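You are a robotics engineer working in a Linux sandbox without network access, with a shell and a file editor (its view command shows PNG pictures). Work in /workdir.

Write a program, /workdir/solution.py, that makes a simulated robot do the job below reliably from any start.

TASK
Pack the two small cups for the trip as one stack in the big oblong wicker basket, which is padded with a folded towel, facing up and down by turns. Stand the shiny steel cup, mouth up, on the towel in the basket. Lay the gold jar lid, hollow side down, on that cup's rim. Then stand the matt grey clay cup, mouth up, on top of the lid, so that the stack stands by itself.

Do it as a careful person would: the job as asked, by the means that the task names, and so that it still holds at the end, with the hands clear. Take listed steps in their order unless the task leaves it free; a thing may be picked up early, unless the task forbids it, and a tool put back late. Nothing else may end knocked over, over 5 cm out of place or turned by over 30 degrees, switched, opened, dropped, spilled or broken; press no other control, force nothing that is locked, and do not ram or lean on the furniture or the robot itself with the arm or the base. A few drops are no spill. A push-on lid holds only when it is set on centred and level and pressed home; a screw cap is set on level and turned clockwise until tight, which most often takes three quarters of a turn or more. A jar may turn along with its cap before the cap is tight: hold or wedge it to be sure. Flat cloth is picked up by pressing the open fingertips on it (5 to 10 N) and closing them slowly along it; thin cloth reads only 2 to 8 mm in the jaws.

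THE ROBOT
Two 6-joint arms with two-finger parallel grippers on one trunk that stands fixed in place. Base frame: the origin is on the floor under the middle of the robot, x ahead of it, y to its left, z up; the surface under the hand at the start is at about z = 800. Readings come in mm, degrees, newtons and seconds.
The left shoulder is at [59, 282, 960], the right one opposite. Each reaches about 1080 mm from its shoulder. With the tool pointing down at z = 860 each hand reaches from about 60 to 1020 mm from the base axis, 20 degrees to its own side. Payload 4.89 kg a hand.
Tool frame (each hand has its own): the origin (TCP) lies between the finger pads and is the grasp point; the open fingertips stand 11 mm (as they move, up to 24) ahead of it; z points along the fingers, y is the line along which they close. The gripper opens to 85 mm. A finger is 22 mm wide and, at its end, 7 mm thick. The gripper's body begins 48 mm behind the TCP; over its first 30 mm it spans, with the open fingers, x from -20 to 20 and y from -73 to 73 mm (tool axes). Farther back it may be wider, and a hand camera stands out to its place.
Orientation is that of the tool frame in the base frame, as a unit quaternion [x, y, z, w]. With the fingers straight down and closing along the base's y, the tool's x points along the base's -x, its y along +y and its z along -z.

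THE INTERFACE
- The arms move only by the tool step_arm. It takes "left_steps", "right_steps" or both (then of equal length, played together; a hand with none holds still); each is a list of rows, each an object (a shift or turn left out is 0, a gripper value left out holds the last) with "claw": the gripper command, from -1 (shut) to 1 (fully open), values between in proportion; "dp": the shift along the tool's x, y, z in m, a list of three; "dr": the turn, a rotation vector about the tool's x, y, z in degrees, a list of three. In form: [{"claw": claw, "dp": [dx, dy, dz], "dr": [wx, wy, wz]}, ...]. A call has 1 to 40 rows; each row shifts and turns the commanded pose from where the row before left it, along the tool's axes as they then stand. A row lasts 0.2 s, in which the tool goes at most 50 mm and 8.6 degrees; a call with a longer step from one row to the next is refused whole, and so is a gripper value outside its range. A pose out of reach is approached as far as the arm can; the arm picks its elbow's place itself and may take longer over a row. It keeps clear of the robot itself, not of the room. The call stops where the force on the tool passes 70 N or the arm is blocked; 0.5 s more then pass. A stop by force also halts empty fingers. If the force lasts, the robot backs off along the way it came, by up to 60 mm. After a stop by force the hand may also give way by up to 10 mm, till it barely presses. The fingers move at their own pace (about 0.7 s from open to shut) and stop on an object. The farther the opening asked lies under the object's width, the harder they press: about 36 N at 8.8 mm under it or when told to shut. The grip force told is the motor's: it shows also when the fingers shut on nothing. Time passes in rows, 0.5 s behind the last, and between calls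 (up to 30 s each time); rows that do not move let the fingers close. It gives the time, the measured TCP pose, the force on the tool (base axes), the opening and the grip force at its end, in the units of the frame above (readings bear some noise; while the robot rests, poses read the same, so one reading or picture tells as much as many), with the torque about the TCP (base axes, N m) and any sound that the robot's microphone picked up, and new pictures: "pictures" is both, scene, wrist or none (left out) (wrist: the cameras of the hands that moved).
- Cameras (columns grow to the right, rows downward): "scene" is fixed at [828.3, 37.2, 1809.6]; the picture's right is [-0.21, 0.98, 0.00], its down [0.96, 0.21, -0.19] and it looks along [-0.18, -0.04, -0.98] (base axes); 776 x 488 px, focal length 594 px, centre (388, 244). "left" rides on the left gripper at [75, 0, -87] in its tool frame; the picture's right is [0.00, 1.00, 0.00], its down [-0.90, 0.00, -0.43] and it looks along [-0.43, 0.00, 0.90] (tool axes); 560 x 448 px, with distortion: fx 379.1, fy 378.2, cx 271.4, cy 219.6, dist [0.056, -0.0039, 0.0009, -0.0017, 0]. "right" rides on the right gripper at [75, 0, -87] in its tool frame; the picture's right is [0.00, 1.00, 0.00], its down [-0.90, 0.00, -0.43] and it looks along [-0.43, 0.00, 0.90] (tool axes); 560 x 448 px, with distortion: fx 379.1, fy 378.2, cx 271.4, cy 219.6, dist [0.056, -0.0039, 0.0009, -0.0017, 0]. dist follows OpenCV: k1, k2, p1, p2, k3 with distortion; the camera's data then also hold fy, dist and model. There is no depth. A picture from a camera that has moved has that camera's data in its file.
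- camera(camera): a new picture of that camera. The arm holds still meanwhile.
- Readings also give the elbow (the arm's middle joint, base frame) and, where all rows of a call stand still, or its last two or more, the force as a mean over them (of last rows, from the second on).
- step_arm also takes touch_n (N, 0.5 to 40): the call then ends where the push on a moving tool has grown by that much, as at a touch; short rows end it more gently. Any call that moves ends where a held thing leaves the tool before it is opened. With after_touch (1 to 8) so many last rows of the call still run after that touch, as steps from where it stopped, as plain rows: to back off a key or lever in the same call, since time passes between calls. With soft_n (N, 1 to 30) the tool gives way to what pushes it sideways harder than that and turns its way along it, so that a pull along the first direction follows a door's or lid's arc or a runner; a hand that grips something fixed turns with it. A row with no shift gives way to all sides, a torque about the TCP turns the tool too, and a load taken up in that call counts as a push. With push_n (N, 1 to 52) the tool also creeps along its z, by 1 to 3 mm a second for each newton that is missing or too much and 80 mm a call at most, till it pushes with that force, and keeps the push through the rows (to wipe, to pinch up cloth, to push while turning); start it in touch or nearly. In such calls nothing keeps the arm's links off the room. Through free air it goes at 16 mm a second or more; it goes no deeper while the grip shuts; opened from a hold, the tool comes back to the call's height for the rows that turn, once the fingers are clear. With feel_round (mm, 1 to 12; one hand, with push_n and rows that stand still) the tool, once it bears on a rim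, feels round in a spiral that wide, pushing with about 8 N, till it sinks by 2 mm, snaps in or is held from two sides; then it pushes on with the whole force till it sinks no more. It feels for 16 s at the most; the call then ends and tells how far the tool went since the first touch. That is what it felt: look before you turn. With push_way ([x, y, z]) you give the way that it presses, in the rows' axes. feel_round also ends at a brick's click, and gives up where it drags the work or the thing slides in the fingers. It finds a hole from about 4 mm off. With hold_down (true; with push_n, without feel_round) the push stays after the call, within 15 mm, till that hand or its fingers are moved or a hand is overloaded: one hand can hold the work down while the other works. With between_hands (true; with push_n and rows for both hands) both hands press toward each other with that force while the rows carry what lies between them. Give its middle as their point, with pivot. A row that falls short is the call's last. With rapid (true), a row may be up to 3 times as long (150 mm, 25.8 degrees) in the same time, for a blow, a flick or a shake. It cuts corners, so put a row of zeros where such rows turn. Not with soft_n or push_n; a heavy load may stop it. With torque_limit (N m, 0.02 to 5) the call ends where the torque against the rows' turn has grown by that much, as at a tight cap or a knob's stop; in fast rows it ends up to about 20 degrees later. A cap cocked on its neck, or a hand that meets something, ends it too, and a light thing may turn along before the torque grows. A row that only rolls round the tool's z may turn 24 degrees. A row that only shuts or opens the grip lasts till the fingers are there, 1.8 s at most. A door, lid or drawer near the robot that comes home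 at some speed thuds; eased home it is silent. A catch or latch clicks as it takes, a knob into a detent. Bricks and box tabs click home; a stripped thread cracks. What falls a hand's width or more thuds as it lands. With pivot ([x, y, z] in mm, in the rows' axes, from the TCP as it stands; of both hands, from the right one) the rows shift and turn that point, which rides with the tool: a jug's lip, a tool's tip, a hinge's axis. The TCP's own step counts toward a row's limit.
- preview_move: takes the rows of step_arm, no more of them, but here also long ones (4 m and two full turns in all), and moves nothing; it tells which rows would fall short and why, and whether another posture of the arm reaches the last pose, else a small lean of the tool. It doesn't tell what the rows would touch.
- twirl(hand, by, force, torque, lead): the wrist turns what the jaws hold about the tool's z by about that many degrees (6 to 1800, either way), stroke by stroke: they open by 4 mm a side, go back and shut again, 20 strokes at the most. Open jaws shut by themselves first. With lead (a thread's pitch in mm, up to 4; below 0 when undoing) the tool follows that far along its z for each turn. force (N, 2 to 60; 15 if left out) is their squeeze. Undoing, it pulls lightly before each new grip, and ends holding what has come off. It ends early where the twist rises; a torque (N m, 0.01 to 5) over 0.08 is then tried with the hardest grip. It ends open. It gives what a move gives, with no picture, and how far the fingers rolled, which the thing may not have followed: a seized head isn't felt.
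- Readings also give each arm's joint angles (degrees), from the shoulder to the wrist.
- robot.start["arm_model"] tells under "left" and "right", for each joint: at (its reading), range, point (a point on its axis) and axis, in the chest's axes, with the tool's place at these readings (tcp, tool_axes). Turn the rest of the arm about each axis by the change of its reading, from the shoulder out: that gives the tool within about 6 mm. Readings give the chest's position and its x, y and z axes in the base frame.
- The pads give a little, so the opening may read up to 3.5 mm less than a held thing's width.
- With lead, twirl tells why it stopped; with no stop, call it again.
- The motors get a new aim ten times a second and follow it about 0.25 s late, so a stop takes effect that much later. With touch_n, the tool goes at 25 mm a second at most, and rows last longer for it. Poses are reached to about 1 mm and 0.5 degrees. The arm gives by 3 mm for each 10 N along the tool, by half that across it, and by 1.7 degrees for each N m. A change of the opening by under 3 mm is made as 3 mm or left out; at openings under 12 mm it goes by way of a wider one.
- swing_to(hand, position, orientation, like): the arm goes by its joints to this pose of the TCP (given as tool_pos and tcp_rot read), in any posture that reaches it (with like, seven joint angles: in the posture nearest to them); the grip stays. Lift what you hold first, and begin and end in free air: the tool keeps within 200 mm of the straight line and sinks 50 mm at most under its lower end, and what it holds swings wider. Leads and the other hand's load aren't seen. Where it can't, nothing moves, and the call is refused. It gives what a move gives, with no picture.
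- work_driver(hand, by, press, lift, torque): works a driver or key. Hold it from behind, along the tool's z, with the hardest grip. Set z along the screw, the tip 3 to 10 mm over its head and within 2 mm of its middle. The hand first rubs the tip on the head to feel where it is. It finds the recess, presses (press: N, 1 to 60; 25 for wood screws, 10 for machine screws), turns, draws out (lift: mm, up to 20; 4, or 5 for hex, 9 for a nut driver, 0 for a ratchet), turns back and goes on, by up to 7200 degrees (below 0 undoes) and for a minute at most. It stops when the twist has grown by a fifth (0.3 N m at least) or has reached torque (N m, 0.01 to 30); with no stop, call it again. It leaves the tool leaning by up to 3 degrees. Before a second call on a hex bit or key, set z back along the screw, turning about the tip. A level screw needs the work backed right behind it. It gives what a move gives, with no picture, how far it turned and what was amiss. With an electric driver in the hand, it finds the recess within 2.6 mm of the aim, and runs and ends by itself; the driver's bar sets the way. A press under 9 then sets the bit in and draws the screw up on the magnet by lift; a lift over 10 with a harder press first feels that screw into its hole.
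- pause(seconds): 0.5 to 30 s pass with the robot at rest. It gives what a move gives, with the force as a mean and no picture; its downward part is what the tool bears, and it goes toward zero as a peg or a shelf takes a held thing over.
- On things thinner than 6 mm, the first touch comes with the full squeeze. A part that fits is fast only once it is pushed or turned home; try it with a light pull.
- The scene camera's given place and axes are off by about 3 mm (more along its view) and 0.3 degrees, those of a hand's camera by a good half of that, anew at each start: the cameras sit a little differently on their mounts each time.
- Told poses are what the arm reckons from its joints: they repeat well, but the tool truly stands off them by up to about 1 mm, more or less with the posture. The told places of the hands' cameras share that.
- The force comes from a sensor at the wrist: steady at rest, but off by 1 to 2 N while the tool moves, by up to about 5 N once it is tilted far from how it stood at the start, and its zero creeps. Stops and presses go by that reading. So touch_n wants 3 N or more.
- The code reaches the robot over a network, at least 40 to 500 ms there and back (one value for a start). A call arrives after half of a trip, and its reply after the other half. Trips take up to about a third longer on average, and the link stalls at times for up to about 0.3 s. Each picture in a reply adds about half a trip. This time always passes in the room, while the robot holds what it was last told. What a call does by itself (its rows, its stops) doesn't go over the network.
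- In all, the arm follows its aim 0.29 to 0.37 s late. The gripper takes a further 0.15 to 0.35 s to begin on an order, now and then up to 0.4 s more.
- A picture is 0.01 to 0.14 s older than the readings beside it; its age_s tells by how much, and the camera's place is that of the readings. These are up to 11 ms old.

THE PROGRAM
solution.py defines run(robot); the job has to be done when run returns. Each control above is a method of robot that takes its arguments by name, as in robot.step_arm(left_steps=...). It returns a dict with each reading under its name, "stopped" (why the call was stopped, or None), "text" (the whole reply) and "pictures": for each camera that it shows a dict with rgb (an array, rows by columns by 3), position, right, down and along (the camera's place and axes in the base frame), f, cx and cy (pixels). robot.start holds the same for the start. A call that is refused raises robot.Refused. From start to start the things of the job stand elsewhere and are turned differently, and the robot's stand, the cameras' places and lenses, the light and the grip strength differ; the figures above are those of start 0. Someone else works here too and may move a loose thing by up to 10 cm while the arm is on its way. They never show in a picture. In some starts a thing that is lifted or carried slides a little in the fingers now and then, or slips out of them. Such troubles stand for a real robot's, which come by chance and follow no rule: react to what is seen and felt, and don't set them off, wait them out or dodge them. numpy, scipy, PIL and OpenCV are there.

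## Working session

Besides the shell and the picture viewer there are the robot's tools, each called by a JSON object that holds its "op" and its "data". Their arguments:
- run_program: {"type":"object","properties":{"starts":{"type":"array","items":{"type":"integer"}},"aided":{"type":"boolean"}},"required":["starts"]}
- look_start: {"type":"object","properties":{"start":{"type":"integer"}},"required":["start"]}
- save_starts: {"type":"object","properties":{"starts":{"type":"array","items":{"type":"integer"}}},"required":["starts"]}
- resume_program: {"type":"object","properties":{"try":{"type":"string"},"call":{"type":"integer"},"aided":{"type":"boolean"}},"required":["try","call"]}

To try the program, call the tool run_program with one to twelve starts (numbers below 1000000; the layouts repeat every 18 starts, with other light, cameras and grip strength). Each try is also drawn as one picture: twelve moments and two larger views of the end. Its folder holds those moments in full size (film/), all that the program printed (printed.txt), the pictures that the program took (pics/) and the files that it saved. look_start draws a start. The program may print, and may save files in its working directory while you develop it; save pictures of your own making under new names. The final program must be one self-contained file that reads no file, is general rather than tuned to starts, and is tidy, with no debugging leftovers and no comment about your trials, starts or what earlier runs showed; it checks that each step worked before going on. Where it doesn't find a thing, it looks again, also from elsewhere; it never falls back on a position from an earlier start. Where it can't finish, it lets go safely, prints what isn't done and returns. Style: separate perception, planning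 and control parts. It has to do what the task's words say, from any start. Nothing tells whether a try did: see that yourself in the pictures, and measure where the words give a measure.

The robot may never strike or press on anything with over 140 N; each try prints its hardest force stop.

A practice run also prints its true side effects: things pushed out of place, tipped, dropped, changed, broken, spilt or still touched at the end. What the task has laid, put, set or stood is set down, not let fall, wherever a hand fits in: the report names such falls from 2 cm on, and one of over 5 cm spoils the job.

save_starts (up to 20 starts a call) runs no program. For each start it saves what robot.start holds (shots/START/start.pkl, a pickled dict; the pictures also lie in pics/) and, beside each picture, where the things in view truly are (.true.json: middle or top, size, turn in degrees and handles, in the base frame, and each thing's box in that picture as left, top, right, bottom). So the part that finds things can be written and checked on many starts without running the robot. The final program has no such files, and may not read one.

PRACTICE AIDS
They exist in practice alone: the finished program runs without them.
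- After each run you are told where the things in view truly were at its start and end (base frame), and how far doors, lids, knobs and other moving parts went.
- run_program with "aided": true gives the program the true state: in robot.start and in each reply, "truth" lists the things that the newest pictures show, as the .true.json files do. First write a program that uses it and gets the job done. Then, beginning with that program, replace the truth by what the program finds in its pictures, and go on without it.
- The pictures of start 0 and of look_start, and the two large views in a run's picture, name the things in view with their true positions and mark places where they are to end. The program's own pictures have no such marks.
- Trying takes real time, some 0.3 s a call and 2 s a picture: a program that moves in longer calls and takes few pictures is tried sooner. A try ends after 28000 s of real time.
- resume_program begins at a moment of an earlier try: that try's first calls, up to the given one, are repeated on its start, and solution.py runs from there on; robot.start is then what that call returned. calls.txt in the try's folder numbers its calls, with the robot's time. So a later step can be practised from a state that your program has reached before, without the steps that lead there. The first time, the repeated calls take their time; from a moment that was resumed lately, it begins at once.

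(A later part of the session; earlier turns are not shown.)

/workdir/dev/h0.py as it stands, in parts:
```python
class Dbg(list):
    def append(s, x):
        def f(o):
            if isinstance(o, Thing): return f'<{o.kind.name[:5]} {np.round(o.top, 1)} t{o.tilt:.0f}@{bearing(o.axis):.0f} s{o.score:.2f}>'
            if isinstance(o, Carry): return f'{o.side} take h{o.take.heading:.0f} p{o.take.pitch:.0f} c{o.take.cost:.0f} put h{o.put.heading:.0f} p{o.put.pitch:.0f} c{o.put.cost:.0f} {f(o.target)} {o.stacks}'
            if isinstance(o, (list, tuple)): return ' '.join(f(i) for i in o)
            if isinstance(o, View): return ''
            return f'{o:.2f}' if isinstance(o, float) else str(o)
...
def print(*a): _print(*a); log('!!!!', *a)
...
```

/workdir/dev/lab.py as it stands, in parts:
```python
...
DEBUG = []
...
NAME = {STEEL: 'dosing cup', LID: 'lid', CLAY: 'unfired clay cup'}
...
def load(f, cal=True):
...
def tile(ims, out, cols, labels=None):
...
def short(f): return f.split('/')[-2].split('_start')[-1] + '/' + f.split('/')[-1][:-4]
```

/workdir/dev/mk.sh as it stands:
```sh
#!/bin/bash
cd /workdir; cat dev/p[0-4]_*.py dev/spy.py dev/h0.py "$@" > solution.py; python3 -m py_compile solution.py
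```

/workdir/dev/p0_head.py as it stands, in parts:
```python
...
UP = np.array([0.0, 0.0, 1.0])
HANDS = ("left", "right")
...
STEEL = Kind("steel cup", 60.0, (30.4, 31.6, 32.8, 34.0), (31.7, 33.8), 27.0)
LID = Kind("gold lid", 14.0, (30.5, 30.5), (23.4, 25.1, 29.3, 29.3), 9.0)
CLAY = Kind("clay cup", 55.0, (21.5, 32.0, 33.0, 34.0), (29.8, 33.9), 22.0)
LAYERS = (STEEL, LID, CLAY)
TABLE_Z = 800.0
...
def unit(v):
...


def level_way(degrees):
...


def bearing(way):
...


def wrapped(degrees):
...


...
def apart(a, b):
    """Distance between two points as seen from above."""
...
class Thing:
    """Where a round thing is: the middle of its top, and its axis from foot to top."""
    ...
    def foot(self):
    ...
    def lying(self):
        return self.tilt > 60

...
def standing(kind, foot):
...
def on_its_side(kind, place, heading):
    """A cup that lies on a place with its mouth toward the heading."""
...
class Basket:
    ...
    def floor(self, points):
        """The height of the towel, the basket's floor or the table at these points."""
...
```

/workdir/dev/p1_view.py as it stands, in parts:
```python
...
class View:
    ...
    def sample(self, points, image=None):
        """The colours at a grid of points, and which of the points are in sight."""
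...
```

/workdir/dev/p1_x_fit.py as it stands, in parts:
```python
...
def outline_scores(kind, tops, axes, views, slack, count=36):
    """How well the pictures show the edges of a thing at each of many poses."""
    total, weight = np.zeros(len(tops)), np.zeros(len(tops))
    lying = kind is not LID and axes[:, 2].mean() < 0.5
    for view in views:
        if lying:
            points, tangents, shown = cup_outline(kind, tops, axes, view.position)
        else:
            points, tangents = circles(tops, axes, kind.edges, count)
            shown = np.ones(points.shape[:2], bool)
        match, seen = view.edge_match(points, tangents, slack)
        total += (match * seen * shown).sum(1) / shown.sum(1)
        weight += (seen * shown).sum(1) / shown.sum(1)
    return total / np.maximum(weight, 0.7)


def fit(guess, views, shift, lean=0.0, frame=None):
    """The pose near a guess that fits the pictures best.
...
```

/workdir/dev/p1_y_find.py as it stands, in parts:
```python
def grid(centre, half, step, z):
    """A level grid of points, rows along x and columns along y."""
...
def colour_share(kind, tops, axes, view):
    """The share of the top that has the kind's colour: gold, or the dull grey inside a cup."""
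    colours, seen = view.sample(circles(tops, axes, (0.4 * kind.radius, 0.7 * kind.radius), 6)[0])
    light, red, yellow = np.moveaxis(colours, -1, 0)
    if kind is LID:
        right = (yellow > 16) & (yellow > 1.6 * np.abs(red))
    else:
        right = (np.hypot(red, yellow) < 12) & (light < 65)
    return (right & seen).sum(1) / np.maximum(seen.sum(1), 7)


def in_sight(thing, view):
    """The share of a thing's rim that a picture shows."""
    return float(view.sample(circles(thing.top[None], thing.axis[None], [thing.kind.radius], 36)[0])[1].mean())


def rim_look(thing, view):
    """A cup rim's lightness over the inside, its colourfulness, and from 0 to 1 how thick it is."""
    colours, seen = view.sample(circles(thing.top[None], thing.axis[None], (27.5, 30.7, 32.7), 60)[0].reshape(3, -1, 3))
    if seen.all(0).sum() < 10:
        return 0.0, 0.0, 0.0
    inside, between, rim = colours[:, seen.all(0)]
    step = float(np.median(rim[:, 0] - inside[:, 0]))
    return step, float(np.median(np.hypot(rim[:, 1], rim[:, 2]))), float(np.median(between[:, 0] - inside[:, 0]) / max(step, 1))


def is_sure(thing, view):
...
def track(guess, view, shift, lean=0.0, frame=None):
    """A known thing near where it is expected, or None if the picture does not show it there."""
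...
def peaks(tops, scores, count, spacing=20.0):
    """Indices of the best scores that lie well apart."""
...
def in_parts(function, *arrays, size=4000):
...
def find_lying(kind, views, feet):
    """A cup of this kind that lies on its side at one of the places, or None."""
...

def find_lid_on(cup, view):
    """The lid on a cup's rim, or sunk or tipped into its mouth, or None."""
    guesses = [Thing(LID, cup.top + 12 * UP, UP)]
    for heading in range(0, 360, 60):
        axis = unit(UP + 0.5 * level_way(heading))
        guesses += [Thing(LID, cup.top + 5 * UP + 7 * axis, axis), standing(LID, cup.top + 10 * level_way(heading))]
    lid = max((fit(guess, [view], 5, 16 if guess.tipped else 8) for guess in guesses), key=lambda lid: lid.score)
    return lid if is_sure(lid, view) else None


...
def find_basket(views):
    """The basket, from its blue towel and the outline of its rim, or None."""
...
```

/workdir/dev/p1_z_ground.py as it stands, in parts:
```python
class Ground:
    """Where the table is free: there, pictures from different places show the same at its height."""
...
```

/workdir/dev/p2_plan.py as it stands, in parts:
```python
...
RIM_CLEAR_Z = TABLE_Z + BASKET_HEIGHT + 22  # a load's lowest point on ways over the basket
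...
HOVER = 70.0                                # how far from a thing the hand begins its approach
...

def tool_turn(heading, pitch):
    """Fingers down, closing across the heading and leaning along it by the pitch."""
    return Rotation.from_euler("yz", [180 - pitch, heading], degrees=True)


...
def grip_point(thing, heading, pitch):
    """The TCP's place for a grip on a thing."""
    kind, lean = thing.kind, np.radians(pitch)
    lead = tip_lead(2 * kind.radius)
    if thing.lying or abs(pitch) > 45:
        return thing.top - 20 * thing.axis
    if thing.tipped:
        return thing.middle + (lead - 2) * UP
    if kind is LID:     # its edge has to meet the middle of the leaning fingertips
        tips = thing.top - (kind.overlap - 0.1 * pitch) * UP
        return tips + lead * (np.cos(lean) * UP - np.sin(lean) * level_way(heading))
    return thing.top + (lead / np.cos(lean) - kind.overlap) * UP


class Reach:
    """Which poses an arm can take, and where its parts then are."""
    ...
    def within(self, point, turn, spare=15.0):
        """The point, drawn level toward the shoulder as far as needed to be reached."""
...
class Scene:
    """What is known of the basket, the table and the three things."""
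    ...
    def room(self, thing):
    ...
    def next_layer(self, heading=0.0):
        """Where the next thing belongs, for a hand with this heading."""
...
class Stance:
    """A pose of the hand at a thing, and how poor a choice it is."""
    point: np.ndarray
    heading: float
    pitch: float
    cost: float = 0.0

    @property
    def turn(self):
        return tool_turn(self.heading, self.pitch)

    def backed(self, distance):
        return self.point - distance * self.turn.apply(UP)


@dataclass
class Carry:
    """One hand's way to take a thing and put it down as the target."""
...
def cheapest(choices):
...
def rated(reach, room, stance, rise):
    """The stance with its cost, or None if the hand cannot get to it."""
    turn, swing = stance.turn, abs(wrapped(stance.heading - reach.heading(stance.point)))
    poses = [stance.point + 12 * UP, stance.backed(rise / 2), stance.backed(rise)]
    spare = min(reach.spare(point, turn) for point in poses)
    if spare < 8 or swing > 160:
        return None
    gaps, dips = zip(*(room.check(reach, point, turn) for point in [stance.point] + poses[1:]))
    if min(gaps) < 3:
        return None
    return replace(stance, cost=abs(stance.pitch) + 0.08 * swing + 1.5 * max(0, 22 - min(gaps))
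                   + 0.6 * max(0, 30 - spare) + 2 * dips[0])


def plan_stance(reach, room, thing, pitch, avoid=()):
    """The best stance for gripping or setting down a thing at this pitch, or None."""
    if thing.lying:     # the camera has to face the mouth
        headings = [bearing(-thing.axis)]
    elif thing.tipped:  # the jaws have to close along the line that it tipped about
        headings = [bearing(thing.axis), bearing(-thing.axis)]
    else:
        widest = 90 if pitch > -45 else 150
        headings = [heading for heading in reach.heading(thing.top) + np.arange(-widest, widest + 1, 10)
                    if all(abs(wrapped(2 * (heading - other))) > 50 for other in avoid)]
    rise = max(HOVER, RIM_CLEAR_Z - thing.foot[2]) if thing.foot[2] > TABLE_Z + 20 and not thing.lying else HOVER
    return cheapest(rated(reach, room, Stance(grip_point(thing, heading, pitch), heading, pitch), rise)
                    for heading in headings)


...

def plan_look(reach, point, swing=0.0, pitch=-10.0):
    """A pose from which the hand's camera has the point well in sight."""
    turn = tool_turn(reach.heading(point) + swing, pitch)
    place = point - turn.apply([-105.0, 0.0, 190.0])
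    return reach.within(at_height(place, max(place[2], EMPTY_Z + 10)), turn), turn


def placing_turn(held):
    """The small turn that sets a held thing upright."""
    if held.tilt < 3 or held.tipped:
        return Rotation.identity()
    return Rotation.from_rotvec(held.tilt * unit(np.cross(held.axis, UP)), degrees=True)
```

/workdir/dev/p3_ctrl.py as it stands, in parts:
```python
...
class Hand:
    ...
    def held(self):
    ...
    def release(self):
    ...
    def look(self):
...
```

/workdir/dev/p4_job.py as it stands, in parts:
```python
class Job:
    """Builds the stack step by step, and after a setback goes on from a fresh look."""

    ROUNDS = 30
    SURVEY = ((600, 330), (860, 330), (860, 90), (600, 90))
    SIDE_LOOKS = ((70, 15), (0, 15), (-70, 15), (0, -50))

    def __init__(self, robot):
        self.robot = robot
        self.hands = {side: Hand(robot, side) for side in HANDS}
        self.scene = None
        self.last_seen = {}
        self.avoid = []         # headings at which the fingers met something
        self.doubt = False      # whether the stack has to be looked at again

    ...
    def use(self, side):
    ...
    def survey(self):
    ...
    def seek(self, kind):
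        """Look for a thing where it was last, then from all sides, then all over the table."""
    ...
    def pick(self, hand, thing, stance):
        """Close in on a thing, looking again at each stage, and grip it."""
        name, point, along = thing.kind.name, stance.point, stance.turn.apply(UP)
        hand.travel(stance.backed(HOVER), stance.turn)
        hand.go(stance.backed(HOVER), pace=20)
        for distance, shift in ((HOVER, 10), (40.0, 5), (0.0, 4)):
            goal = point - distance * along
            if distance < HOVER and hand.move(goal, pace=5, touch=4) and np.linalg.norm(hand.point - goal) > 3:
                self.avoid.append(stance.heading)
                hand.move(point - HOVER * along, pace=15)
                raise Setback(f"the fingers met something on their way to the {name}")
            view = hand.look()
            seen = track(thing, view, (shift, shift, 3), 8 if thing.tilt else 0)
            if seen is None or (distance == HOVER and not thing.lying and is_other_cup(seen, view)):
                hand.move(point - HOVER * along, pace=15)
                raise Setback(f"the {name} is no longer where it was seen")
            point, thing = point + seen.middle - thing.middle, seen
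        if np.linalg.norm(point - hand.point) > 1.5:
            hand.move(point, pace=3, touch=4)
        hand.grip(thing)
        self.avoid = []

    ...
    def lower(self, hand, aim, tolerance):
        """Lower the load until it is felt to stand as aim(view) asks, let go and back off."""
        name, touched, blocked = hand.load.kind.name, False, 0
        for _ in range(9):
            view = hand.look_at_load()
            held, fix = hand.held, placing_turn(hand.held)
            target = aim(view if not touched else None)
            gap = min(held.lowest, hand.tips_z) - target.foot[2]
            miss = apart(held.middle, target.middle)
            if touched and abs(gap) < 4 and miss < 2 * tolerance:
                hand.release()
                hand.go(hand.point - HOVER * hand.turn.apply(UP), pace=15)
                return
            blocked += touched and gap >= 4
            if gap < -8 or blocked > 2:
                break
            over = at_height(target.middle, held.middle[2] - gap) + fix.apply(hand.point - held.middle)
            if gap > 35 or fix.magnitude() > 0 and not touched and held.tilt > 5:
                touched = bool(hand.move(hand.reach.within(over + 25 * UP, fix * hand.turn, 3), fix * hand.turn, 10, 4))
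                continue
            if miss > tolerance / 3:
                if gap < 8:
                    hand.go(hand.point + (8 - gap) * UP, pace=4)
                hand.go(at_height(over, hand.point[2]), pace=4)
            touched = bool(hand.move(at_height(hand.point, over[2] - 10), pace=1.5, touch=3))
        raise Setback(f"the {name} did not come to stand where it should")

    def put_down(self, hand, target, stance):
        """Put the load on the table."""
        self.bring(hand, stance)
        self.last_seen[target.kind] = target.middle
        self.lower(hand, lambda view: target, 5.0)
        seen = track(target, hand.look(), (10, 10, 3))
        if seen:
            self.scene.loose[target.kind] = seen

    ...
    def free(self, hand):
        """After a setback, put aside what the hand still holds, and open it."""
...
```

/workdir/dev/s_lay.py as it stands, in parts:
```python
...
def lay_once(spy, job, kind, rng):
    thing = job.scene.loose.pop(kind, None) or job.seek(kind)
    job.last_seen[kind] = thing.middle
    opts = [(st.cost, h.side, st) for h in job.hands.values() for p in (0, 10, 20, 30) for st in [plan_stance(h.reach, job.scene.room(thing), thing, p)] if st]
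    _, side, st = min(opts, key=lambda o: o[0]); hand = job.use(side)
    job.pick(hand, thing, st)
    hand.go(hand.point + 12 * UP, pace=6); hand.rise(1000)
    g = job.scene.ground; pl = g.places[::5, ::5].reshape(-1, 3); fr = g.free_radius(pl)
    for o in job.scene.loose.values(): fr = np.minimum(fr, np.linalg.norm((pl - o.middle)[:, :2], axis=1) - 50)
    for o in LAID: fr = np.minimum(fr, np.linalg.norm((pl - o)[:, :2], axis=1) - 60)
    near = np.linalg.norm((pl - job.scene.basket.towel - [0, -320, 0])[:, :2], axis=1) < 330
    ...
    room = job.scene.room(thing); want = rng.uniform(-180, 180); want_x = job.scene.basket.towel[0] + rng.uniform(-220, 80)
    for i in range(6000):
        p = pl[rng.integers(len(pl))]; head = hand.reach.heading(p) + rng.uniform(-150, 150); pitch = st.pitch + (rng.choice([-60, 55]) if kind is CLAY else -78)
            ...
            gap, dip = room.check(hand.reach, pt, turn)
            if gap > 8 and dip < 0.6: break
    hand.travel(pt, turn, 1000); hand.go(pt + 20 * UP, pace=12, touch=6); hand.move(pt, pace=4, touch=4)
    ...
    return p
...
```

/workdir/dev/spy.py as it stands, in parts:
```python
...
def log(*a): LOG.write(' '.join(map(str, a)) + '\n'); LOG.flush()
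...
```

```bash
cd /workdir && cat > /tmp/fl2.py <<'E'
exec(open('/workdir/dev/lab.py').read())
from multiprocessing import Pool
jobs=[]
for run in ('014_start1','017_start5','017_start9'):
    for tag in ('stee','clay'):
        fs=sorted(glob.glob(f'/workdir/runs/{run}/*_ly{tag}.pkl'))[:4]
        for k in (0,2): jobs.append((fs,k))
def go(j):
    fs,k=j; k=LAYERS[k]; vs=[load(f) for f in fs]
    c=vs[0].d['truth'][NAME[STEEL if 'stee' in fs[0] else CLAY]]['centre']
    DEBUG.clear(); r=find_lying(k,vs,grid(c[:2],200,3,TABLE_Z).reshape(-1,3)); found,n,rm=DEBUG[-1]
    return [(fs,j[1],x.top,x.axis,x.score) for x in found if x.score>0.62]
with Pool(2) as p: pickle.dump(sum(p.map(go,jobs),[]),open('/tmp/cands.pkl','wb'))
E
OMP_NUM_THREADS=1 python3 /tmp/fl2.py; cat > /tmp/fl3.py <<'E'
exec(open('/workdir/dev/lab.py').read())
V={}
for fs,k,top,axis,s in pickle.load(open('/tmp/cands.pkl','rb')):
    vs=[V.setdefault(f,None) or load(f) for f in fs]; V.update(zip(fs,vs)); th=Thing(LAYERS[k],top,axis,s)
    tr=[n[:5] for n in (NAME[STEEL],NAME[CLAY]) if apart(vs[0].d['truth'][n]['centre'],th.middle)<10]
    per=[float(outline_scores(th.kind,top[None],axis[None],[v],0.3)[0]) for v in vs]
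    rough=[];chroma=[]
    for v in vs:
        sight=unit(v.position-th.middle); near=unit(sight-(sight@axis)*axis); side=np.cross(axis,near)
        P=np.array([[th.foot+t*axis+32*(np.cos(a)*near+np.sin(a)*side) for t in np.linspace(22,th.kind.height-6,10)] for a in np.radians([-45,-25,0,25,45])])
        c,seen=v.sample(P)
        if seen.all(): rough.append(np.abs(np.diff(c,axis=1)).sum(-1).mean()); 
    print(short(fs[0])[:5],th.kind.name[:5],tr,f'@{bearing(axis):.0f} t{th.tilt:.0f} s{s:.2f}',np.round(per,2),np.round(rough,1))
E
python3 /tmp/fl3.py
```

```text
1/020 steel ['unfir'] @155 t87 s0.86 [0.92 0.77 0.9  0.83] [1.7 1.1 1.4 1.5]
1/020 steel [] @1 t94 s0.83 [0.62 0.03 0.61 0.28] []
1/020 steel ['unfir'] @-25 t93 s0.65 [0.7  0.41 0.76 0.66] [6.3 1.5 7.8 5.6]
1/020 clay  ['unfir'] @156 t86 s1.09 [0.93 1.31 1.03 1.07] [1.5 1.  1.1 1. ]
1/020 clay  [] @6 t82 s0.70 [0.53 0.   0.37 0.17] []
5/015 steel ['dosin'] @-59 t88 s1.02 [0.9  1.02 1.08 0.95] [1.4 1.4 1.3 1.2]
5/015 steel [] @100 t84 s0.64 [0.16 0.   0.   0.47] []
5/015 steel [] @7 t77 s0.78 [0.81 0.17 0.36 0.06] []
5/015 steel [] @180 t95 s0.70 [0.98 0.29 0.05 0.  ] []
5/015 steel [] @-94 t89 s0.78 [0.21 0.   0.   0.56] []
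5/015 steel ['dosin'] @120 t97 s0.80 [0.81 0.88 0.7  0.77] [1.5 1.4 1.3 1.1]
5/015 steel [] @-6 t95 s0.71 [0.52 0.   0.   0.27] [8.6]
5/015 clay  ['dosin'] @-61 t90 s0.68 [0.73 0.68 0.69 0.56] [1.5 1.4 1.1 0.9]
5/015 clay  [] @-1 t92 s0.88 [1.2  0.13 0.33 0.  ] []
5/015 clay  [] @-1 t85 s0.71 [0.87 0.12 0.25 0.  ] []
5/015 clay  [] @180 t88 s0.73 [1.09 0.13 0.11 0.  ] []
5/015 clay  ['unfir'] @-43 t83 s0.62 [0.26 0.49 0.25 0.58] [2.9]
5/023 steel ['dosin'] @-56 t87 s0.93 [1.01 1.   0.71 0.91] [1.3 2.4 2.4 1.1]
5/023 steel ['unfir'] @108 t85 s0.94 [1.06 0.8  1.06 0.78] [1.1 1.2 1.2 2.3]
5/023 steel ['unfir'] @-72 t95 s0.69 [0.87 0.46 0.81 0.54] [4.4 1.7 5.9 6.9]
5/023 clay  ['unfir'] @107 t88 s1.17 [1.09 1.25 1.24 1.  ] [1.  1.  1.  1.6]
5/023 clay  ['dosin'] @-56 t86 s0.64 [0.62 0.84 0.49 0.52] [1.2 1.7 2.3 1. ]
9/012 steel ['dosin'] @-72 t87 s1.34 [1.29 0.99 1.4  1.4 ] [1.5 1.6 1.  1.1]
9/012 steel ['dosin'] @109 t95 s0.86 [0.86 0.81 0.86 0.79] [1.5 1.6 1.2 1.2]
9/012 steel [] @-3 t98 s0.74 [0.27 0.67 0.17 0.  ] [2.1]
9/012 steel [] @-1 t95 s0.76 [0.32 0.8  0.15 0.  ] [2.3]
9/012 clay  [] @-1 t91 s0.71 [0.37 0.52 0.29 0.  ] [1.6]
9/012 clay  ['dosin'] @-73 t87 s1.00 [0.97 0.68 1.07 1.05] [1.4 1.6 0.9 1.1]
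9/012 clay  [] @19 t85 s0.81 [0.   0.81 0.   0.  ] [5.8]
9/012 clay  [] @8 t89 s0.66 [0.27 0.56 0.38 0.  ] [2.1]
9/020 steel ['unfir'] @141 t79 s0.64 [0.67 0.73 0.69 0.42] [1.2 1.5 1.1 3.3]
9/020 steel ['dosin'] @106 t95 s0.71 [0.77 0.57 0.68 0.77] [1.7 1.1]
9/020 clay  ['unfir'] @138 t87 s1.05 [0.99 1.34 1.13 0.59] [1.1 1.3 1.2 2.1]
9/020 clay  [] @19 t85 s0.62 [0.16 0.87 0.14 0.  ] [5.8]
9/020 clay  ['dosin'] @-69 t93 s0.73 [0.72 0.37 0.95 0.74] [1.5 1.3 0.9 1.1]
```

```bash
cd /workdir && python3 - <<'E'
def sub(f,a,b):
    s=open(f).read(); assert s.count(a)==1,(f,a,s.count(a)); open(f,'w').write(s.replace(a,b))
s=open('dev/p1_y_find.py').read()
i=s.index('    if kind is LID:\n        return None\n    feet = feet['); j=s.index('def find_lid_on')
s=s[:i]+'''    if kind is LID:
        return None
    feet = feet[in_parts(greyness, feet) > 0.6][::2]
    headings = np.arange(0, 360, 20)

    def rough_scores(cup):
        return in_parts(lambda tops: outline_scores(kind, tops, np.tile(cup.axis, (len(tops), 1)), views, 2.0),
                        feet + cup.top)

    rough = np.array([rough_scores(on_its_side(kind, np.zeros(3), heading)) for heading in headings])
    for i in peaks(feet, rough.max(0), 8, 30):
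        heading = headings[rough[:, i].argmax()]
        cup = max((fit(on_its_side(either, feet[i], heading + flip), views, (8, 8, 6), 14)
                   for either in (STEEL, CLAY) for flip in (0, 180)), key=lambda cup: cup.score)
        scores = sorted(outline_scores(cup.kind, cup.top[None], cup.axis[None], [view], 0.3)[0] for view in views)
        DEBUG.append((cup, scores[-2]))
        if cup.kind is kind and scores[-2] > 0.75:
            return cup
    return None


'''+s[j:]
open('dev/p1_y_find.py','w').write(s)
sub('dev/p1_x_fit.py','return total / np.maximum(weight, 0.7)','return total / np.maximum(weight, 0.7 * min(len(views), 3))')

f='dev/p2_plan.py'
sub(f,'''def tool_turn(heading, pitch):
    """Fingers down, closing across the heading and leaning along it by the pitch."""
    return Rotation.from_euler("yz", [180 - pitch, heading], degrees=True)
''','''def tool_turn(heading, pitch, roll=0.0):
    """Fingers down and closing across the heading; they lean along it by the pitch, sideways by the roll."""
    return Rotation.from_euler("yxz", [180 - pitch, roll, heading], degrees=True)
''')
sub(f,'''    if thing.lying or abs(pitch) > 45:
        return thing.top - 20 * thing.axis
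''','''    if thing.lying:
        return thing.top - 20 * thing.axis + 6 * UP
    if pitch < -30:
        return thing.top - 20 * UP
''')
sub(f,'''    pitch: float
    cost: float = 0.0

    @property
    def turn(self):
        return tool_turn(self.heading, self.pitch)
''','''    pitch: float
    roll: float = 0.0
    cost: float = 0.0

    @property
    def turn(self):
        return tool_turn(self.heading, self.pitch, self.roll)

    def closes_like(self, other, degrees):
        jaws = [0.0, 1.0, 0.0]
        return abs(self.turn.apply(jaws) @ other.turn.apply(jaws)) > np.cos(np.radians(degrees))
''')
sub(f,'cost=abs(stance.pitch) + 0.08 * swing','cost=abs(stance.pitch) + abs(stance.roll) + 0.08 * swing')
s=open(f).read()
i=s.index('def plan_stance'); j=s.index('def plan_look')
s=s[:i]+'''def plan_stance(reach, room, thing, pitch, avoid=(), end=1):
    """The best stance for gripping or setting down a thing at this pitch, or None.

    At a lying cup the camera is over the mouth if `end` is 1, over the foot if it is -1.
    """
    if thing.lying:
        angles = [(bearing(-end * thing.axis), roll) for roll in (-16, -8, 0, 8, 16)]
    elif thing.tipped:  # the jaws have to close along the line that it tipped about
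        angles = [(bearing(thing.axis), 0), (bearing(-thing.axis), 0)]
    else:
        angles = [(reach.heading(thing.top) + swing, 0) for swing in range(-90, 91, 10)]
    stances = [Stance(grip_point(thing, heading, pitch), heading, pitch, roll) for heading, roll in angles]
    rise = max(HOVER, RIM_CLEAR_Z - thing.lowest) if thing.lowest > TABLE_Z + 20 else HOVER
    return cheapest(rated(reach, room, stance, rise) for stance in stances
                    if not any(stance.closes_like(other, 6 if thing.lying else 25) for other in avoid))


def plan_carry(reach, scene, thing, target, max_pitch, avoid=()):
    """The best way for one hand to bring a thing to the target, or None.

    The hand keeps its pitch, unless it turns a lying cup upright about the jaws' line.
    """
    rooms, best = (scene.room(thing), scene.room(target)), None
    righting = thing.tilt if thing.lying and not target.lying else 0.0
    for pitch, end in product(range(0, max_pitch + 1, 5), (1, -1) if target.lying else (1,)):
        if best and not righting and 2 * pitch > best.cost:
            break
        take = plan_stance(reach, rooms[0], thing, pitch, avoid, end)
        put = take and plan_stance(reach, rooms[1], target, pitch - righting, (), end)
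        if put and righting:
            put.cost += abs(put.pitch)
        best = cheapest([best, put and Carry(reach.side, take, put, target)])
    return best


def plan_step(reaches, scene, thing, avoid):
    """Carry a thing onto the stack if one hand can; else to a free spot from where it gets on better."""
    def to(target, start=thing, max_pitch=20, avoid=avoid):
        return cheapest(plan_carry(reach, scene, start, target, max_pitch, avoid) for reach in reaches)

    layer = scene.next_layer()
    direct = not (thing.lying or thing.tipped) and to(layer)
    if direct:
        return replace(direct, stacks=True)
    spots = scene.spots(thing)
    for spot in spots:
        relay = to(spot, max_pitch=10 if thing.tipped else 30 if thing.kind is LID else 45)
        if relay and to(layer, spot, avoid=()):
            return relay
    for spot, heading in product(spots if thing.lying else (), (180, 130, -130, 90, -90)):
        laid = on_its_side(thing.kind, spot.foot, heading)
        relay = to(laid, max_pitch=25)
        if relay and to(spot, laid, 45, ()):
            return relay
    return None


'''+s[j:]
open(f,'w').write(s)
sub(f,'if held.tilt < 3 or held.tipped:','if held.tilt < 3 or held.tipped or held.lying:')
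f='dev/p4_job.py'
sub(f,'SIDE_LOOKS = ((70, 15), (0, 15), (-70, 15), (0, -50))','SIDE_LOOKS = ((70, 15), (0, 15), (-70, 15))')
sub(f,'# headings at which the fingers met something','# stances at which the fingers met something')
sub(f,'self.avoid.append(stance.heading)','self.avoid.append(stance)')
sub(f,'8 if thing.tilt else 0','8 if thing.tilt > 1 else 0')
sub(f,'hand.tips_z) - target.foot[2]','hand.tips_z) - target.lowest')
sub(f,'seen = track(target, hand.look(), (10, 10, 3))','seen = track(target, hand.look(), (10, 10, 3), 12 * target.lying)')
sub('dev/spy.py','p{o.take.pitch:.0f} c','p{o.take.pitch:.0f} r{o.take.roll} c') if False else None
sub('dev/h0.py','p{o.take.pitch:.0f} c','p{o.take.pitch:.0f} r{o.take.roll} c')
E
cat > /tmp/fl.py <<'E'
exec(open('/workdir/dev/lab.py').read())
from multiprocessing import Pool
jobs=[]
for run in ('014_start1','017_start5','017_start9'):
    for tag in ('stee','clay'):
        fs=sorted(glob.glob(f'/workdir/runs/{run}/*_ly{tag}.pkl'))[:4]
        for k in (0,2): jobs.append((fs,k))
def go(j):
    fs,k=j; k=LAYERS[k]; vs=[load(f) for f in fs]; t=vs[0].d['truth'][NAME[k]]
    c=vs[0].d['truth'][NAME[STEEL if 'stee' in fs[0] else CLAY]]['centre']
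    DEBUG.clear(); t0=time.time(); r=find_lying(k,vs,grid(c[:2],200,3,TABLE_Z).reshape(-1,3))
    return f"{short(fs[0])} {k.name[:5]} true {t['centre'][:2]} t{t['tilt']} {time.time()-t0:.0f}s {r and (np.round(r.middle),round(bearing(r.axis)))} | "+' '.join(f'{x.kind.name[0]}{x.score:.2f}/{s:.2f}' for x,s in DEBUG)
with Pool(2) as p:
    for l in p.imap(go,jobs): print(l)
E
OMP_NUM_THREADS=1 python3 /tmp/fl.py
```

```text
1/012_right_lystee steel true [484.0, -69.0] t0 20s None | c0.59/0.65 s0.58/0.65 s0.60/0.48 s0.54/0.70 c0.47/0.48 s0.47/0.53 s0.44/0.28 s0.46/0.57
1/012_right_lystee clay  true [850.0, -200.0] t0 21s None | c0.58/0.65 c0.45/0.42 c0.47/0.49 s0.50/0.43 s0.54/0.70 c0.38/0.52 c0.43/0.43 s0.40/0.37
1/020_right_lyclay steel true [484.0, -69.0] t0 17s None | c1.09/1.07 c0.55/0.52 s0.51/0.41 s0.53/0.44 c0.52/0.34 c0.43/0.39 s0.50/0.29 s0.51/0.48
1/020_right_lyclay clay  true [620.0, -122.0] t87 10s (array([ 621., -123.,  829.]), 155) | c1.09/1.07
5/015_right_lystee steel true [721.0, -89.0] t87 7s (array([721., -90., 832.]), -58) | s1.02/1.04
5/015_right_lystee clay  true [900.0, -200.0] t0 15s None | s1.02/1.04 c0.64/0.65 c0.57/0.31 s0.49/0.37 c0.39/0.40 s0.54/0.17 c0.35/0.45 c0.36/0.25
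5/023_right_lyclay steel true [720.0, -88.0] t87 9s (array([721., -89., 832.]), -57) | s0.93/0.98
5/023_right_lyclay clay  true [661.0, -132.0] t87 9s (array([ 662., -133.,  831.]), 107) | c1.17/1.25
9/012_right_lystee steel true [672.0, -76.0] t87 10s (array([673., -76., 832.]), -72) | s1.34/1.39
9/012_right_lystee clay  true [950.0, -250.0] t0 18s None | s1.34/1.40 s0.57/0.39 s0.59/0.59 c0.49/0.37 s0.55/0.42 s0.44/0.38 s0.55/0.52 s0.47/0.43
9/020_right_lyclay steel true [672.0, -75.0] t87 11s (array([673., -75., 831.]), -73) | c1.05/1.09 s1.14/1.21
9/020_right_lyclay clay  true [700.0, -139.0] t87 9s (array([ 701., -139.,  831.]), 138) | c1.05/1.09
```

```bash
cd /workdir && cat > /tmp/pl.py <<'E'
exec(open('/workdir/dev/lab.py').read())
start=pickle.load(open('/workdir/shots/0/start.pkl','rb')); reaches=[Reach(start,h) for h in HANDS]
vs=[load(f) for f in sorted(glob.glob('/workdir/runs/013_start27/*look-over-table.pkl'))]
sc=Scene(find_basket(vs),Ground(vs)); sc.stack=[standing(STEEL,sc.basket.towel)]; sc.stack.append(standing(LID,sc.stack[0].top+[0,9,0]))
for p in ((700,-150),(880,-200),(950,-200),(1000,-230),(1030,-180),(900,60)):
    out=[]
    for h in range(0,360,45):
        place=np.array([*p,sc.basket.floor(np.array([*p,0.]))]); t0=time.time()
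        c=plan_step(reaches,sc,on_its_side(CLAY,place,h),[])
        out.append(f"{h}:"+('-' if c is None else f"{c.side[0]}{'L' if c.target.lying else 'U'} p{c.take.pitch} r{c.take.roll}")+f" {time.time()-t0:.0f}s")
    print(p,' | '.join(out),flush=True)
E
python3 /tmp/pl.py
```

```text
(700, -150) 0:lL p0 r0 1s | 45:lL p0 r0 1s | 90:rU p45 r16 0s | 135:rU p45 r0 0s | 180:rU p45 r0 0s | 225:rU p45 r0 0s | 270:rU p45 r0 0s | 315:rU p45 r0 0s
(880, -200) 0:rL p0 r0 0s | 45:rL p0 r0 1s | 90:rL p0 r0 1s | 135:rU p45 r8 0s | 180:rU p45 r0 0s | 225:rU p45 r0 0s | 270:rU p45 r0 0s | 315:rU p30 r-16 0s
(950, -200) 0:rL p10 r0 1s | 45:rL p0 r16 0s | 90:rL p0 r8 1s | 135:rU p45 r8 0s | 180:rU p45 r0 0s | 225:rU p45 r0 0s | 270:rU p45 r0 0s | 315:rL p0 r-8 1s
(1000, -230) 0:rL p20 r0 0s | 45:rL p10 r-16 0s | 90:rL p0 r16 1s | 135:rU p40 r0 0s | 180:rU p45 r0 0s | 225:rU p45 r0 0s | 270:rU p45 r-16 0s | 315:rL p0 r-16 0s
(1030, -180) 0:rL p25 r8 0s | 45:rL p20 r-16 0s | 90:- 1s | 135:rU p30 r16 0s | 180:rU p45 r0 0s | 225:rU p45 r0 0s | 270:- 1s | 315:rL p25 r16 0s
(900, 60) 0:- 2s | 45:lL p20 r-8 1s | 90:lL p0 r8 1s | 135:lL p5 r8 1s | 180:- 2s | 225:lL p5 r-8 1s | 270:lL p0 r8 1s | 315:lL p5 r16 0s
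```

```bash
cd /workdir && sed -i 's/scores\[-2\] > 0.75/scores[-2] > 0.8/' dev/p1_y_find.py && python3 - <<'E'
s=open('dev/s_lay.py').read()
s=s.replace("    for i in range(6000):","    for i in range(60000):")
s=s.replace("if gap > 8 and dip < 0.6: break","if gap > 15 and dip < 0.6 and abs(wrapped(head - hand.reach.heading(p))) < (100 if pitch < 0 else 150): break")
s+='''
def drop(spy, job, kind, rng):
    """practice scenario: lift a thing at its place, lean it and open the fingers"""
    for _ in range(4):
        try:
            thing = job.scene.loose.pop(kind, None) or job.seek(kind)
            job.last_seen[kind] = thing.middle
            opts = [(st.cost, h.side, st) for h in job.hands.values() for p in (0, 10, 20, 30) for st in [plan_stance(h.reach, job.scene.room(thing), thing, p)] if st]
            _, side, st = min(opts, key=lambda o: o[0]); hand = job.use(side)
            job.pick(hand, thing, st); hand.go(hand.point + 12 * UP, pace=6); hand.rise(hand.point[2] + 70)
            a = rng.uniform(-75, 75) + hand.reach.heading(hand.point)
            turn = Rotation.from_rotvec(-rng.uniform(44, 52) * level_way(a + 90), degrees=True) * hand.turn
            hand.go(hand.reach.within(hand.point + rng.normal(size=3) * [15, 15, 0], turn), turn, pace=15)
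            hand.release(); spy.pause(seconds=2); log('DROP', kind.name, a)
            return
        except Setback as s:
            print('drop setback', s)
            for h in job.hands.values(): job.free(h)
'''
open('dev/s_lay.py','w').write(s)
E
cat > dev/s_right.py <<'E'
def prepare(spy, job):
    rng = np.random.default_rng(int(spy.start['pictures']['scene']['rgb'].sum()))
    job.survey()
    mode = rng.integers(4) if MODE is None else MODE
    (lay if mode < 2 else drop)(spy, job, STEEL if mode == 0 else CLAY, rng)
    log('#### SCENARIO DONE', mode)
E
echo "MODE = 1" > /tmp/mode.py; dev/mk.sh dev/s_lay.py dev/s_right.py /tmp/mode.py
```

```text
(no output)
```

{"op": "run_program", "data": {"starts": [3], "aided": true}}

```text
start 3: the program ran to its end; ended at 343 s after 151 calls; force stops 0; side effects: none; picture: runs/018_start3/film.png
truly, at the start (base frame, mm): dosing cup middle [900.0, -100.0, 830.0], turned 0.0 degrees; folded tea towel middle [850.0, 180.0, 816.0], turned 0.0 degrees; lid middle [800.0, -80.0, 807.0], turned 0.0 degrees; unfired clay cup middle [900.0, -200.0, 828.0], turned 0.0 degrees; stapler arm middle [520.0, -369.0, 841.0], turned to -0.0 degrees (shut 0.0, open 9.0); banding wheel head middle [607.0, 220.0, 885.0], turned to -0.0 degrees (shut 0.0, open 360.0); stapler middle [520.0, -370.0, 816.0], turned 90.0 degrees; tape dispenser middle [620.0, -370.0, 836.0], turned 95.0 degrees; card reader middle [670.0, -233.0, 827.0], turned 90.0 degrees; card reader five key middle [711.0, -233.0, 831.0], slid to -0.0 (shut 0.0, open 2.0); plain terracotta pot middle [550.0, 380.0, 846.0], turned 0.0 degrees; banding wheel middle [600.0, 220.0, 830.0], turned 90.0 degrees; card reader cancel key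 middle [743.0, -249.0, 825.0], slid to -0.0 (shut 0.0, open 2.0); sheet of wrapping paper middle [590.0, -100.0, 800.0], its own corners [[713.0, -196.0, 800.0], [706.0, 4.0, 800.0], [467.0, -4.0, 801.0], [474.0, -204.0, 800.0]], 100% lying open; card reader enter key middle [743.0, -216.0, 825.0], slid to -0.0 (shut 0.0, open 2.0); slip brush middle [503.0, 80.0, 804.0], turned 0.0 degrees
truly, at the end (base frame, mm): dosing cup middle [849.0, 186.0, 855.0], turned -29.0 degrees; folded tea towel middle [850.0, 180.0, 816.0], turned 0.0 degrees; lid middle [849.0, 195.0, 892.0], turned -61.0 degrees; unfired clay cup middle [848.0, 197.0, 926.0], turned -154.0 degrees; spare jar lid middle [520.0, 520.0, 872.0], turned -90.0 degrees; stapler arm middle [520.0, -369.0, 841.0], turned to -0.0 degrees (shut 0.0, open 9.0); plain terracotta pot middle [550.0, 380.0, 846.0], turned 0.0 degrees; spare jar middle [520.0, 520.0, 837.0], turned -90.0 degrees; stapler middle [520.0, -370.0, 816.0], turned 90.0 degrees; banding wheel head middle [607.0, 220.0, 885.0], turned to -0.0 degrees (shut 0.0, open 360.0); seed bead jar lid middle [540.0, 620.0, 872.0], turned -90.0 degrees; tape dispenser middle [620.0, -370.0, 836.0], turned 95.0 degrees; seed bead jar middle [540.0, 620.0, 837.0], turned -90.0 degrees; cone of red wool middle [740.0, 420.0, 865.0], turned 0.0 degrees; banding wheel middle [600.0, 220.0, 830.0], turned 90.0 degrees; card reader middle [670.0, -233.0, 827.0], turned 90.0 degrees
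truly, parts that move: stapler arm turns from 0 (shut) to 9 (open) degrees: -0 at the start, -0 to -0 on the way, -0 at the end; banding wheel head turns from 0 (shut) to 360 (open) degrees: -0 at the start, -0 to -0 on the way, -0 at the end; card reader five key slides from 0 (shut) to 2 (open) mm: -0 at the start, -0 to -0 on the way, -0 at the end; card reader cancel key slides from 0 (shut) to 2 (open) mm: -0 at the start, -0 to -0 on the way, -0 at the end; card reader enter key slides from 0 (shut) to 2 (open) mm: -0 at the start, -0 to -0 on the way, -0 at the end; calculator 8 key slides from 0 (shut) to 3 (open) mm: -0 at the start, -0 to -0 on the way, -0 at the end; calculator 9 key slides from 0 (shut) to 3 (open) mm: -0 at the start, -0 to -0 on the way, -0 at the end; calculator 7 key slides from 0 (shut) to 3 (open) mm: -0 at the start, -0 to -0 on the way, -0 at the end
done
```

```bash
cd /workdir && cat > dev/lg.sh <<'E'
#!/bin/bash
# short log: lg.sh run kindprefix
python3 - "$@" <<'P'
import sys,re
for l in open(f'/workdir/runs/{sys.argv[1]}/log.txt'):
    l=l.rstrip()
    if 'LOOK' in l:
        m=re.search(r"\('%s[a-z]*', (\[.*?\]), (\d+)\)"%sys.argv[2],l); l=' '.join(l.split()[:3])+(' '+m.group(1).replace('.0','')+' t'+m.group(2) if m else '')
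    elif re.match(r'\s+\d',l) and 'stopped' not in l and len(sys.argv)<4: continue
    print(re.sub(r'\s+',' ',l)[:170])
P
E
chmod +x dev/lg.sh; dev/lg.sh 018_start3 unf | awk '/seek/{f=1} f' | head -42; python3 dev/sheet.py /tmp/a.png 4 0.6 $(ls runs/018_start3/0*.pkl | awk '/seek/{f=1} f' | sed -n '5,12p')
```

```text
LOOK 26 seek [644, -82, 831] t67
LOOK 27 seek [644, -82, 831] t67
LOOK 28 seek [644, -82, 831] t67
LOOK 29 seek [644, -82, 831] t67
 D <clay [667.2 -84.4 836.1] t74@-9 s1.15> 1.13
 D PLAN <clay [667.2 -84.4 836.1] t74@-9 s1.15> right take h171 p45 r0 c67 put h17 p-29 c57 <clay [ 650. -100. 855.] t0@0 s1.00> False
LOOK 30 pick [644, -82, 831] t67
 D <clay [664.9 -84.4 839.1] t73@-8 s1.15> 1.00
LOOK 31 pick [644, -82, 831] t67
 D <clay [668.8 -85.6 840.1] t73@-9 s1.45> 1.00
LOOK 32 pick [644, -82, 831] t67
 D <clay [670.9 -85.5 839.5] t81@-9 s0.85> 0.67
LOOK 33 look-at-load [640, -104, 1014] t6
 D <clay [ 642.1 -102.4 1042.8] t6@-162 s1.23> 0.56
LOOK 34 look-at-load [644, -102, 854] t13
 D <clay [ 649.7 -100.1 878.3] t8@18 s1.37> 0.72
LOOK 35 look-at-load [648, -101, 858] t5
 D <clay [650.5 -99.8 884.1] t5@26 s1.65> 0.72
 281.1 r 25 [658.2, -96.4, 840.0] 66.5 21.1 [-2.5, -1.3, 1.5] stopped in row 22 (right hand): the force on the tool change
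LOOK 36 look-at-load [649, -100, 830] t4
 D <clay [650.5 -98.7 856.9] t6@22 s1.71> 0.72
LOOK 37 put-down [649, -100, 828] t0
 D <clay [648.9 -99.6 855.9] t0@18 s1.87> 1.00
 D PLAN <clay [648.9 -99.6 855.9] t0@18 s1.87> left take h-32 p0 r0 c0 put h-6 p0 c0 <clay [849.6 196.4 952.9] t0@0 s1.00> True
LOOK 38 pick [649, -100, 828] t0
 D <clay [ 649.2 -101.3 855.3] t0@-172 s1.74> 1.00
LOOK 39 pick [649, -100, 828] t0
 D <clay [ 650. -101.7 855.7] t0@-171 s1.79> 1.00
LOOK 40 pick [649, -100, 828] t0
 D <clay [ 650.4 -101.2 855.9] t0@-156 s1.62> 1.00
LOOK 41 look-at-load [849, 196, 978] t1
 D <clay [ 849.8 196.3 1006.9] t0@-76 s1.56> 0.67
 D <gold [849.7 195.4 898.6] t1@136 s0.87> 0.56
LOOK 42 look-at-load [849, 196, 950] t1
 D <clay [850.1 196.1 977.7] t0@-151 s1.32> 0.67
 D <gold [849.4 195.5 898.7] t1@136 s0.69> 0.44
 329.7 l 24 [848.6, 196.4, 948.2] 65.3 21.4 [0.6, -0.5, 0.3] stopped in row 20 (left hand): the force on the tool changed
LOOK 43 look-at-load [848, 196, 926] t0
 D <clay [848.6 196.4 953.8] t0@-98 s1.39> 0.67
LOOK 44 stack-up [848, 197, 926] t0
 D <clay [848.7 196.1 953.8] t1@98 s1.62> 1.00
 D PUT <clay [849.4 196.5 952.9] t0@0 s1.00> <clay [848.7 196.1 953.8] t1@98 s1.62> <gold [849.4 195.5 897.9] t1@136 s1.19>
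```

View /tmp/a.png

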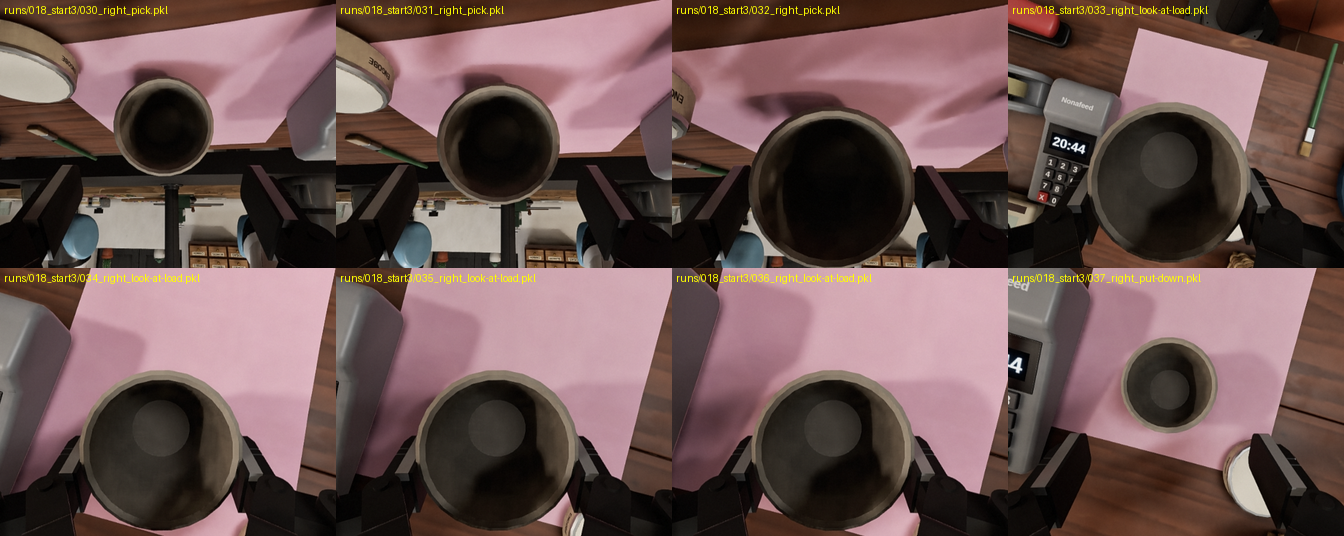

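```bash
cd /workdir && cat > dev/ed.py <<'E'
def sub(f,a,b):
    f='/workdir/dev/'+f; s=open(f).read(); assert s.count(a)==1,(f,a,s.count(a)); open(f,'w').write(s.replace(a,b))
E
python3 - <<'E'
exec(open('/workdir/dev/ed.py').read())
sub('p0_head.py','return self.tilt > 60','return self.kind is not LID and self.tilt > 50')
sub('p1_x_fit.py','axes[:, 2].mean() < 0.5','axes[:, 2].mean() < 0.64')
sub('p1_y_find.py','views, (8, 8, 6), 14)','views, (8, 8, 6), 24)')
sub('p2_plan.py','''        if put and righting:
            put.cost += abs(put.pitch)
''','''        if put and righting:    # a third of the turn at the pick keeps camera and wrist well off the table
            put.cost += abs(pitch - righting / 3)
''')
sub('p4_job.py','8 if thing.tilt > 1 else 0','8 if thing.tipped else 2 * thing.lying')
E
echo "MODE = 2" > /tmp/mode.py; dev/mk.sh dev/s_lay.py dev/s_right.py /tmp/mode.py
```

```text
(no output)
```

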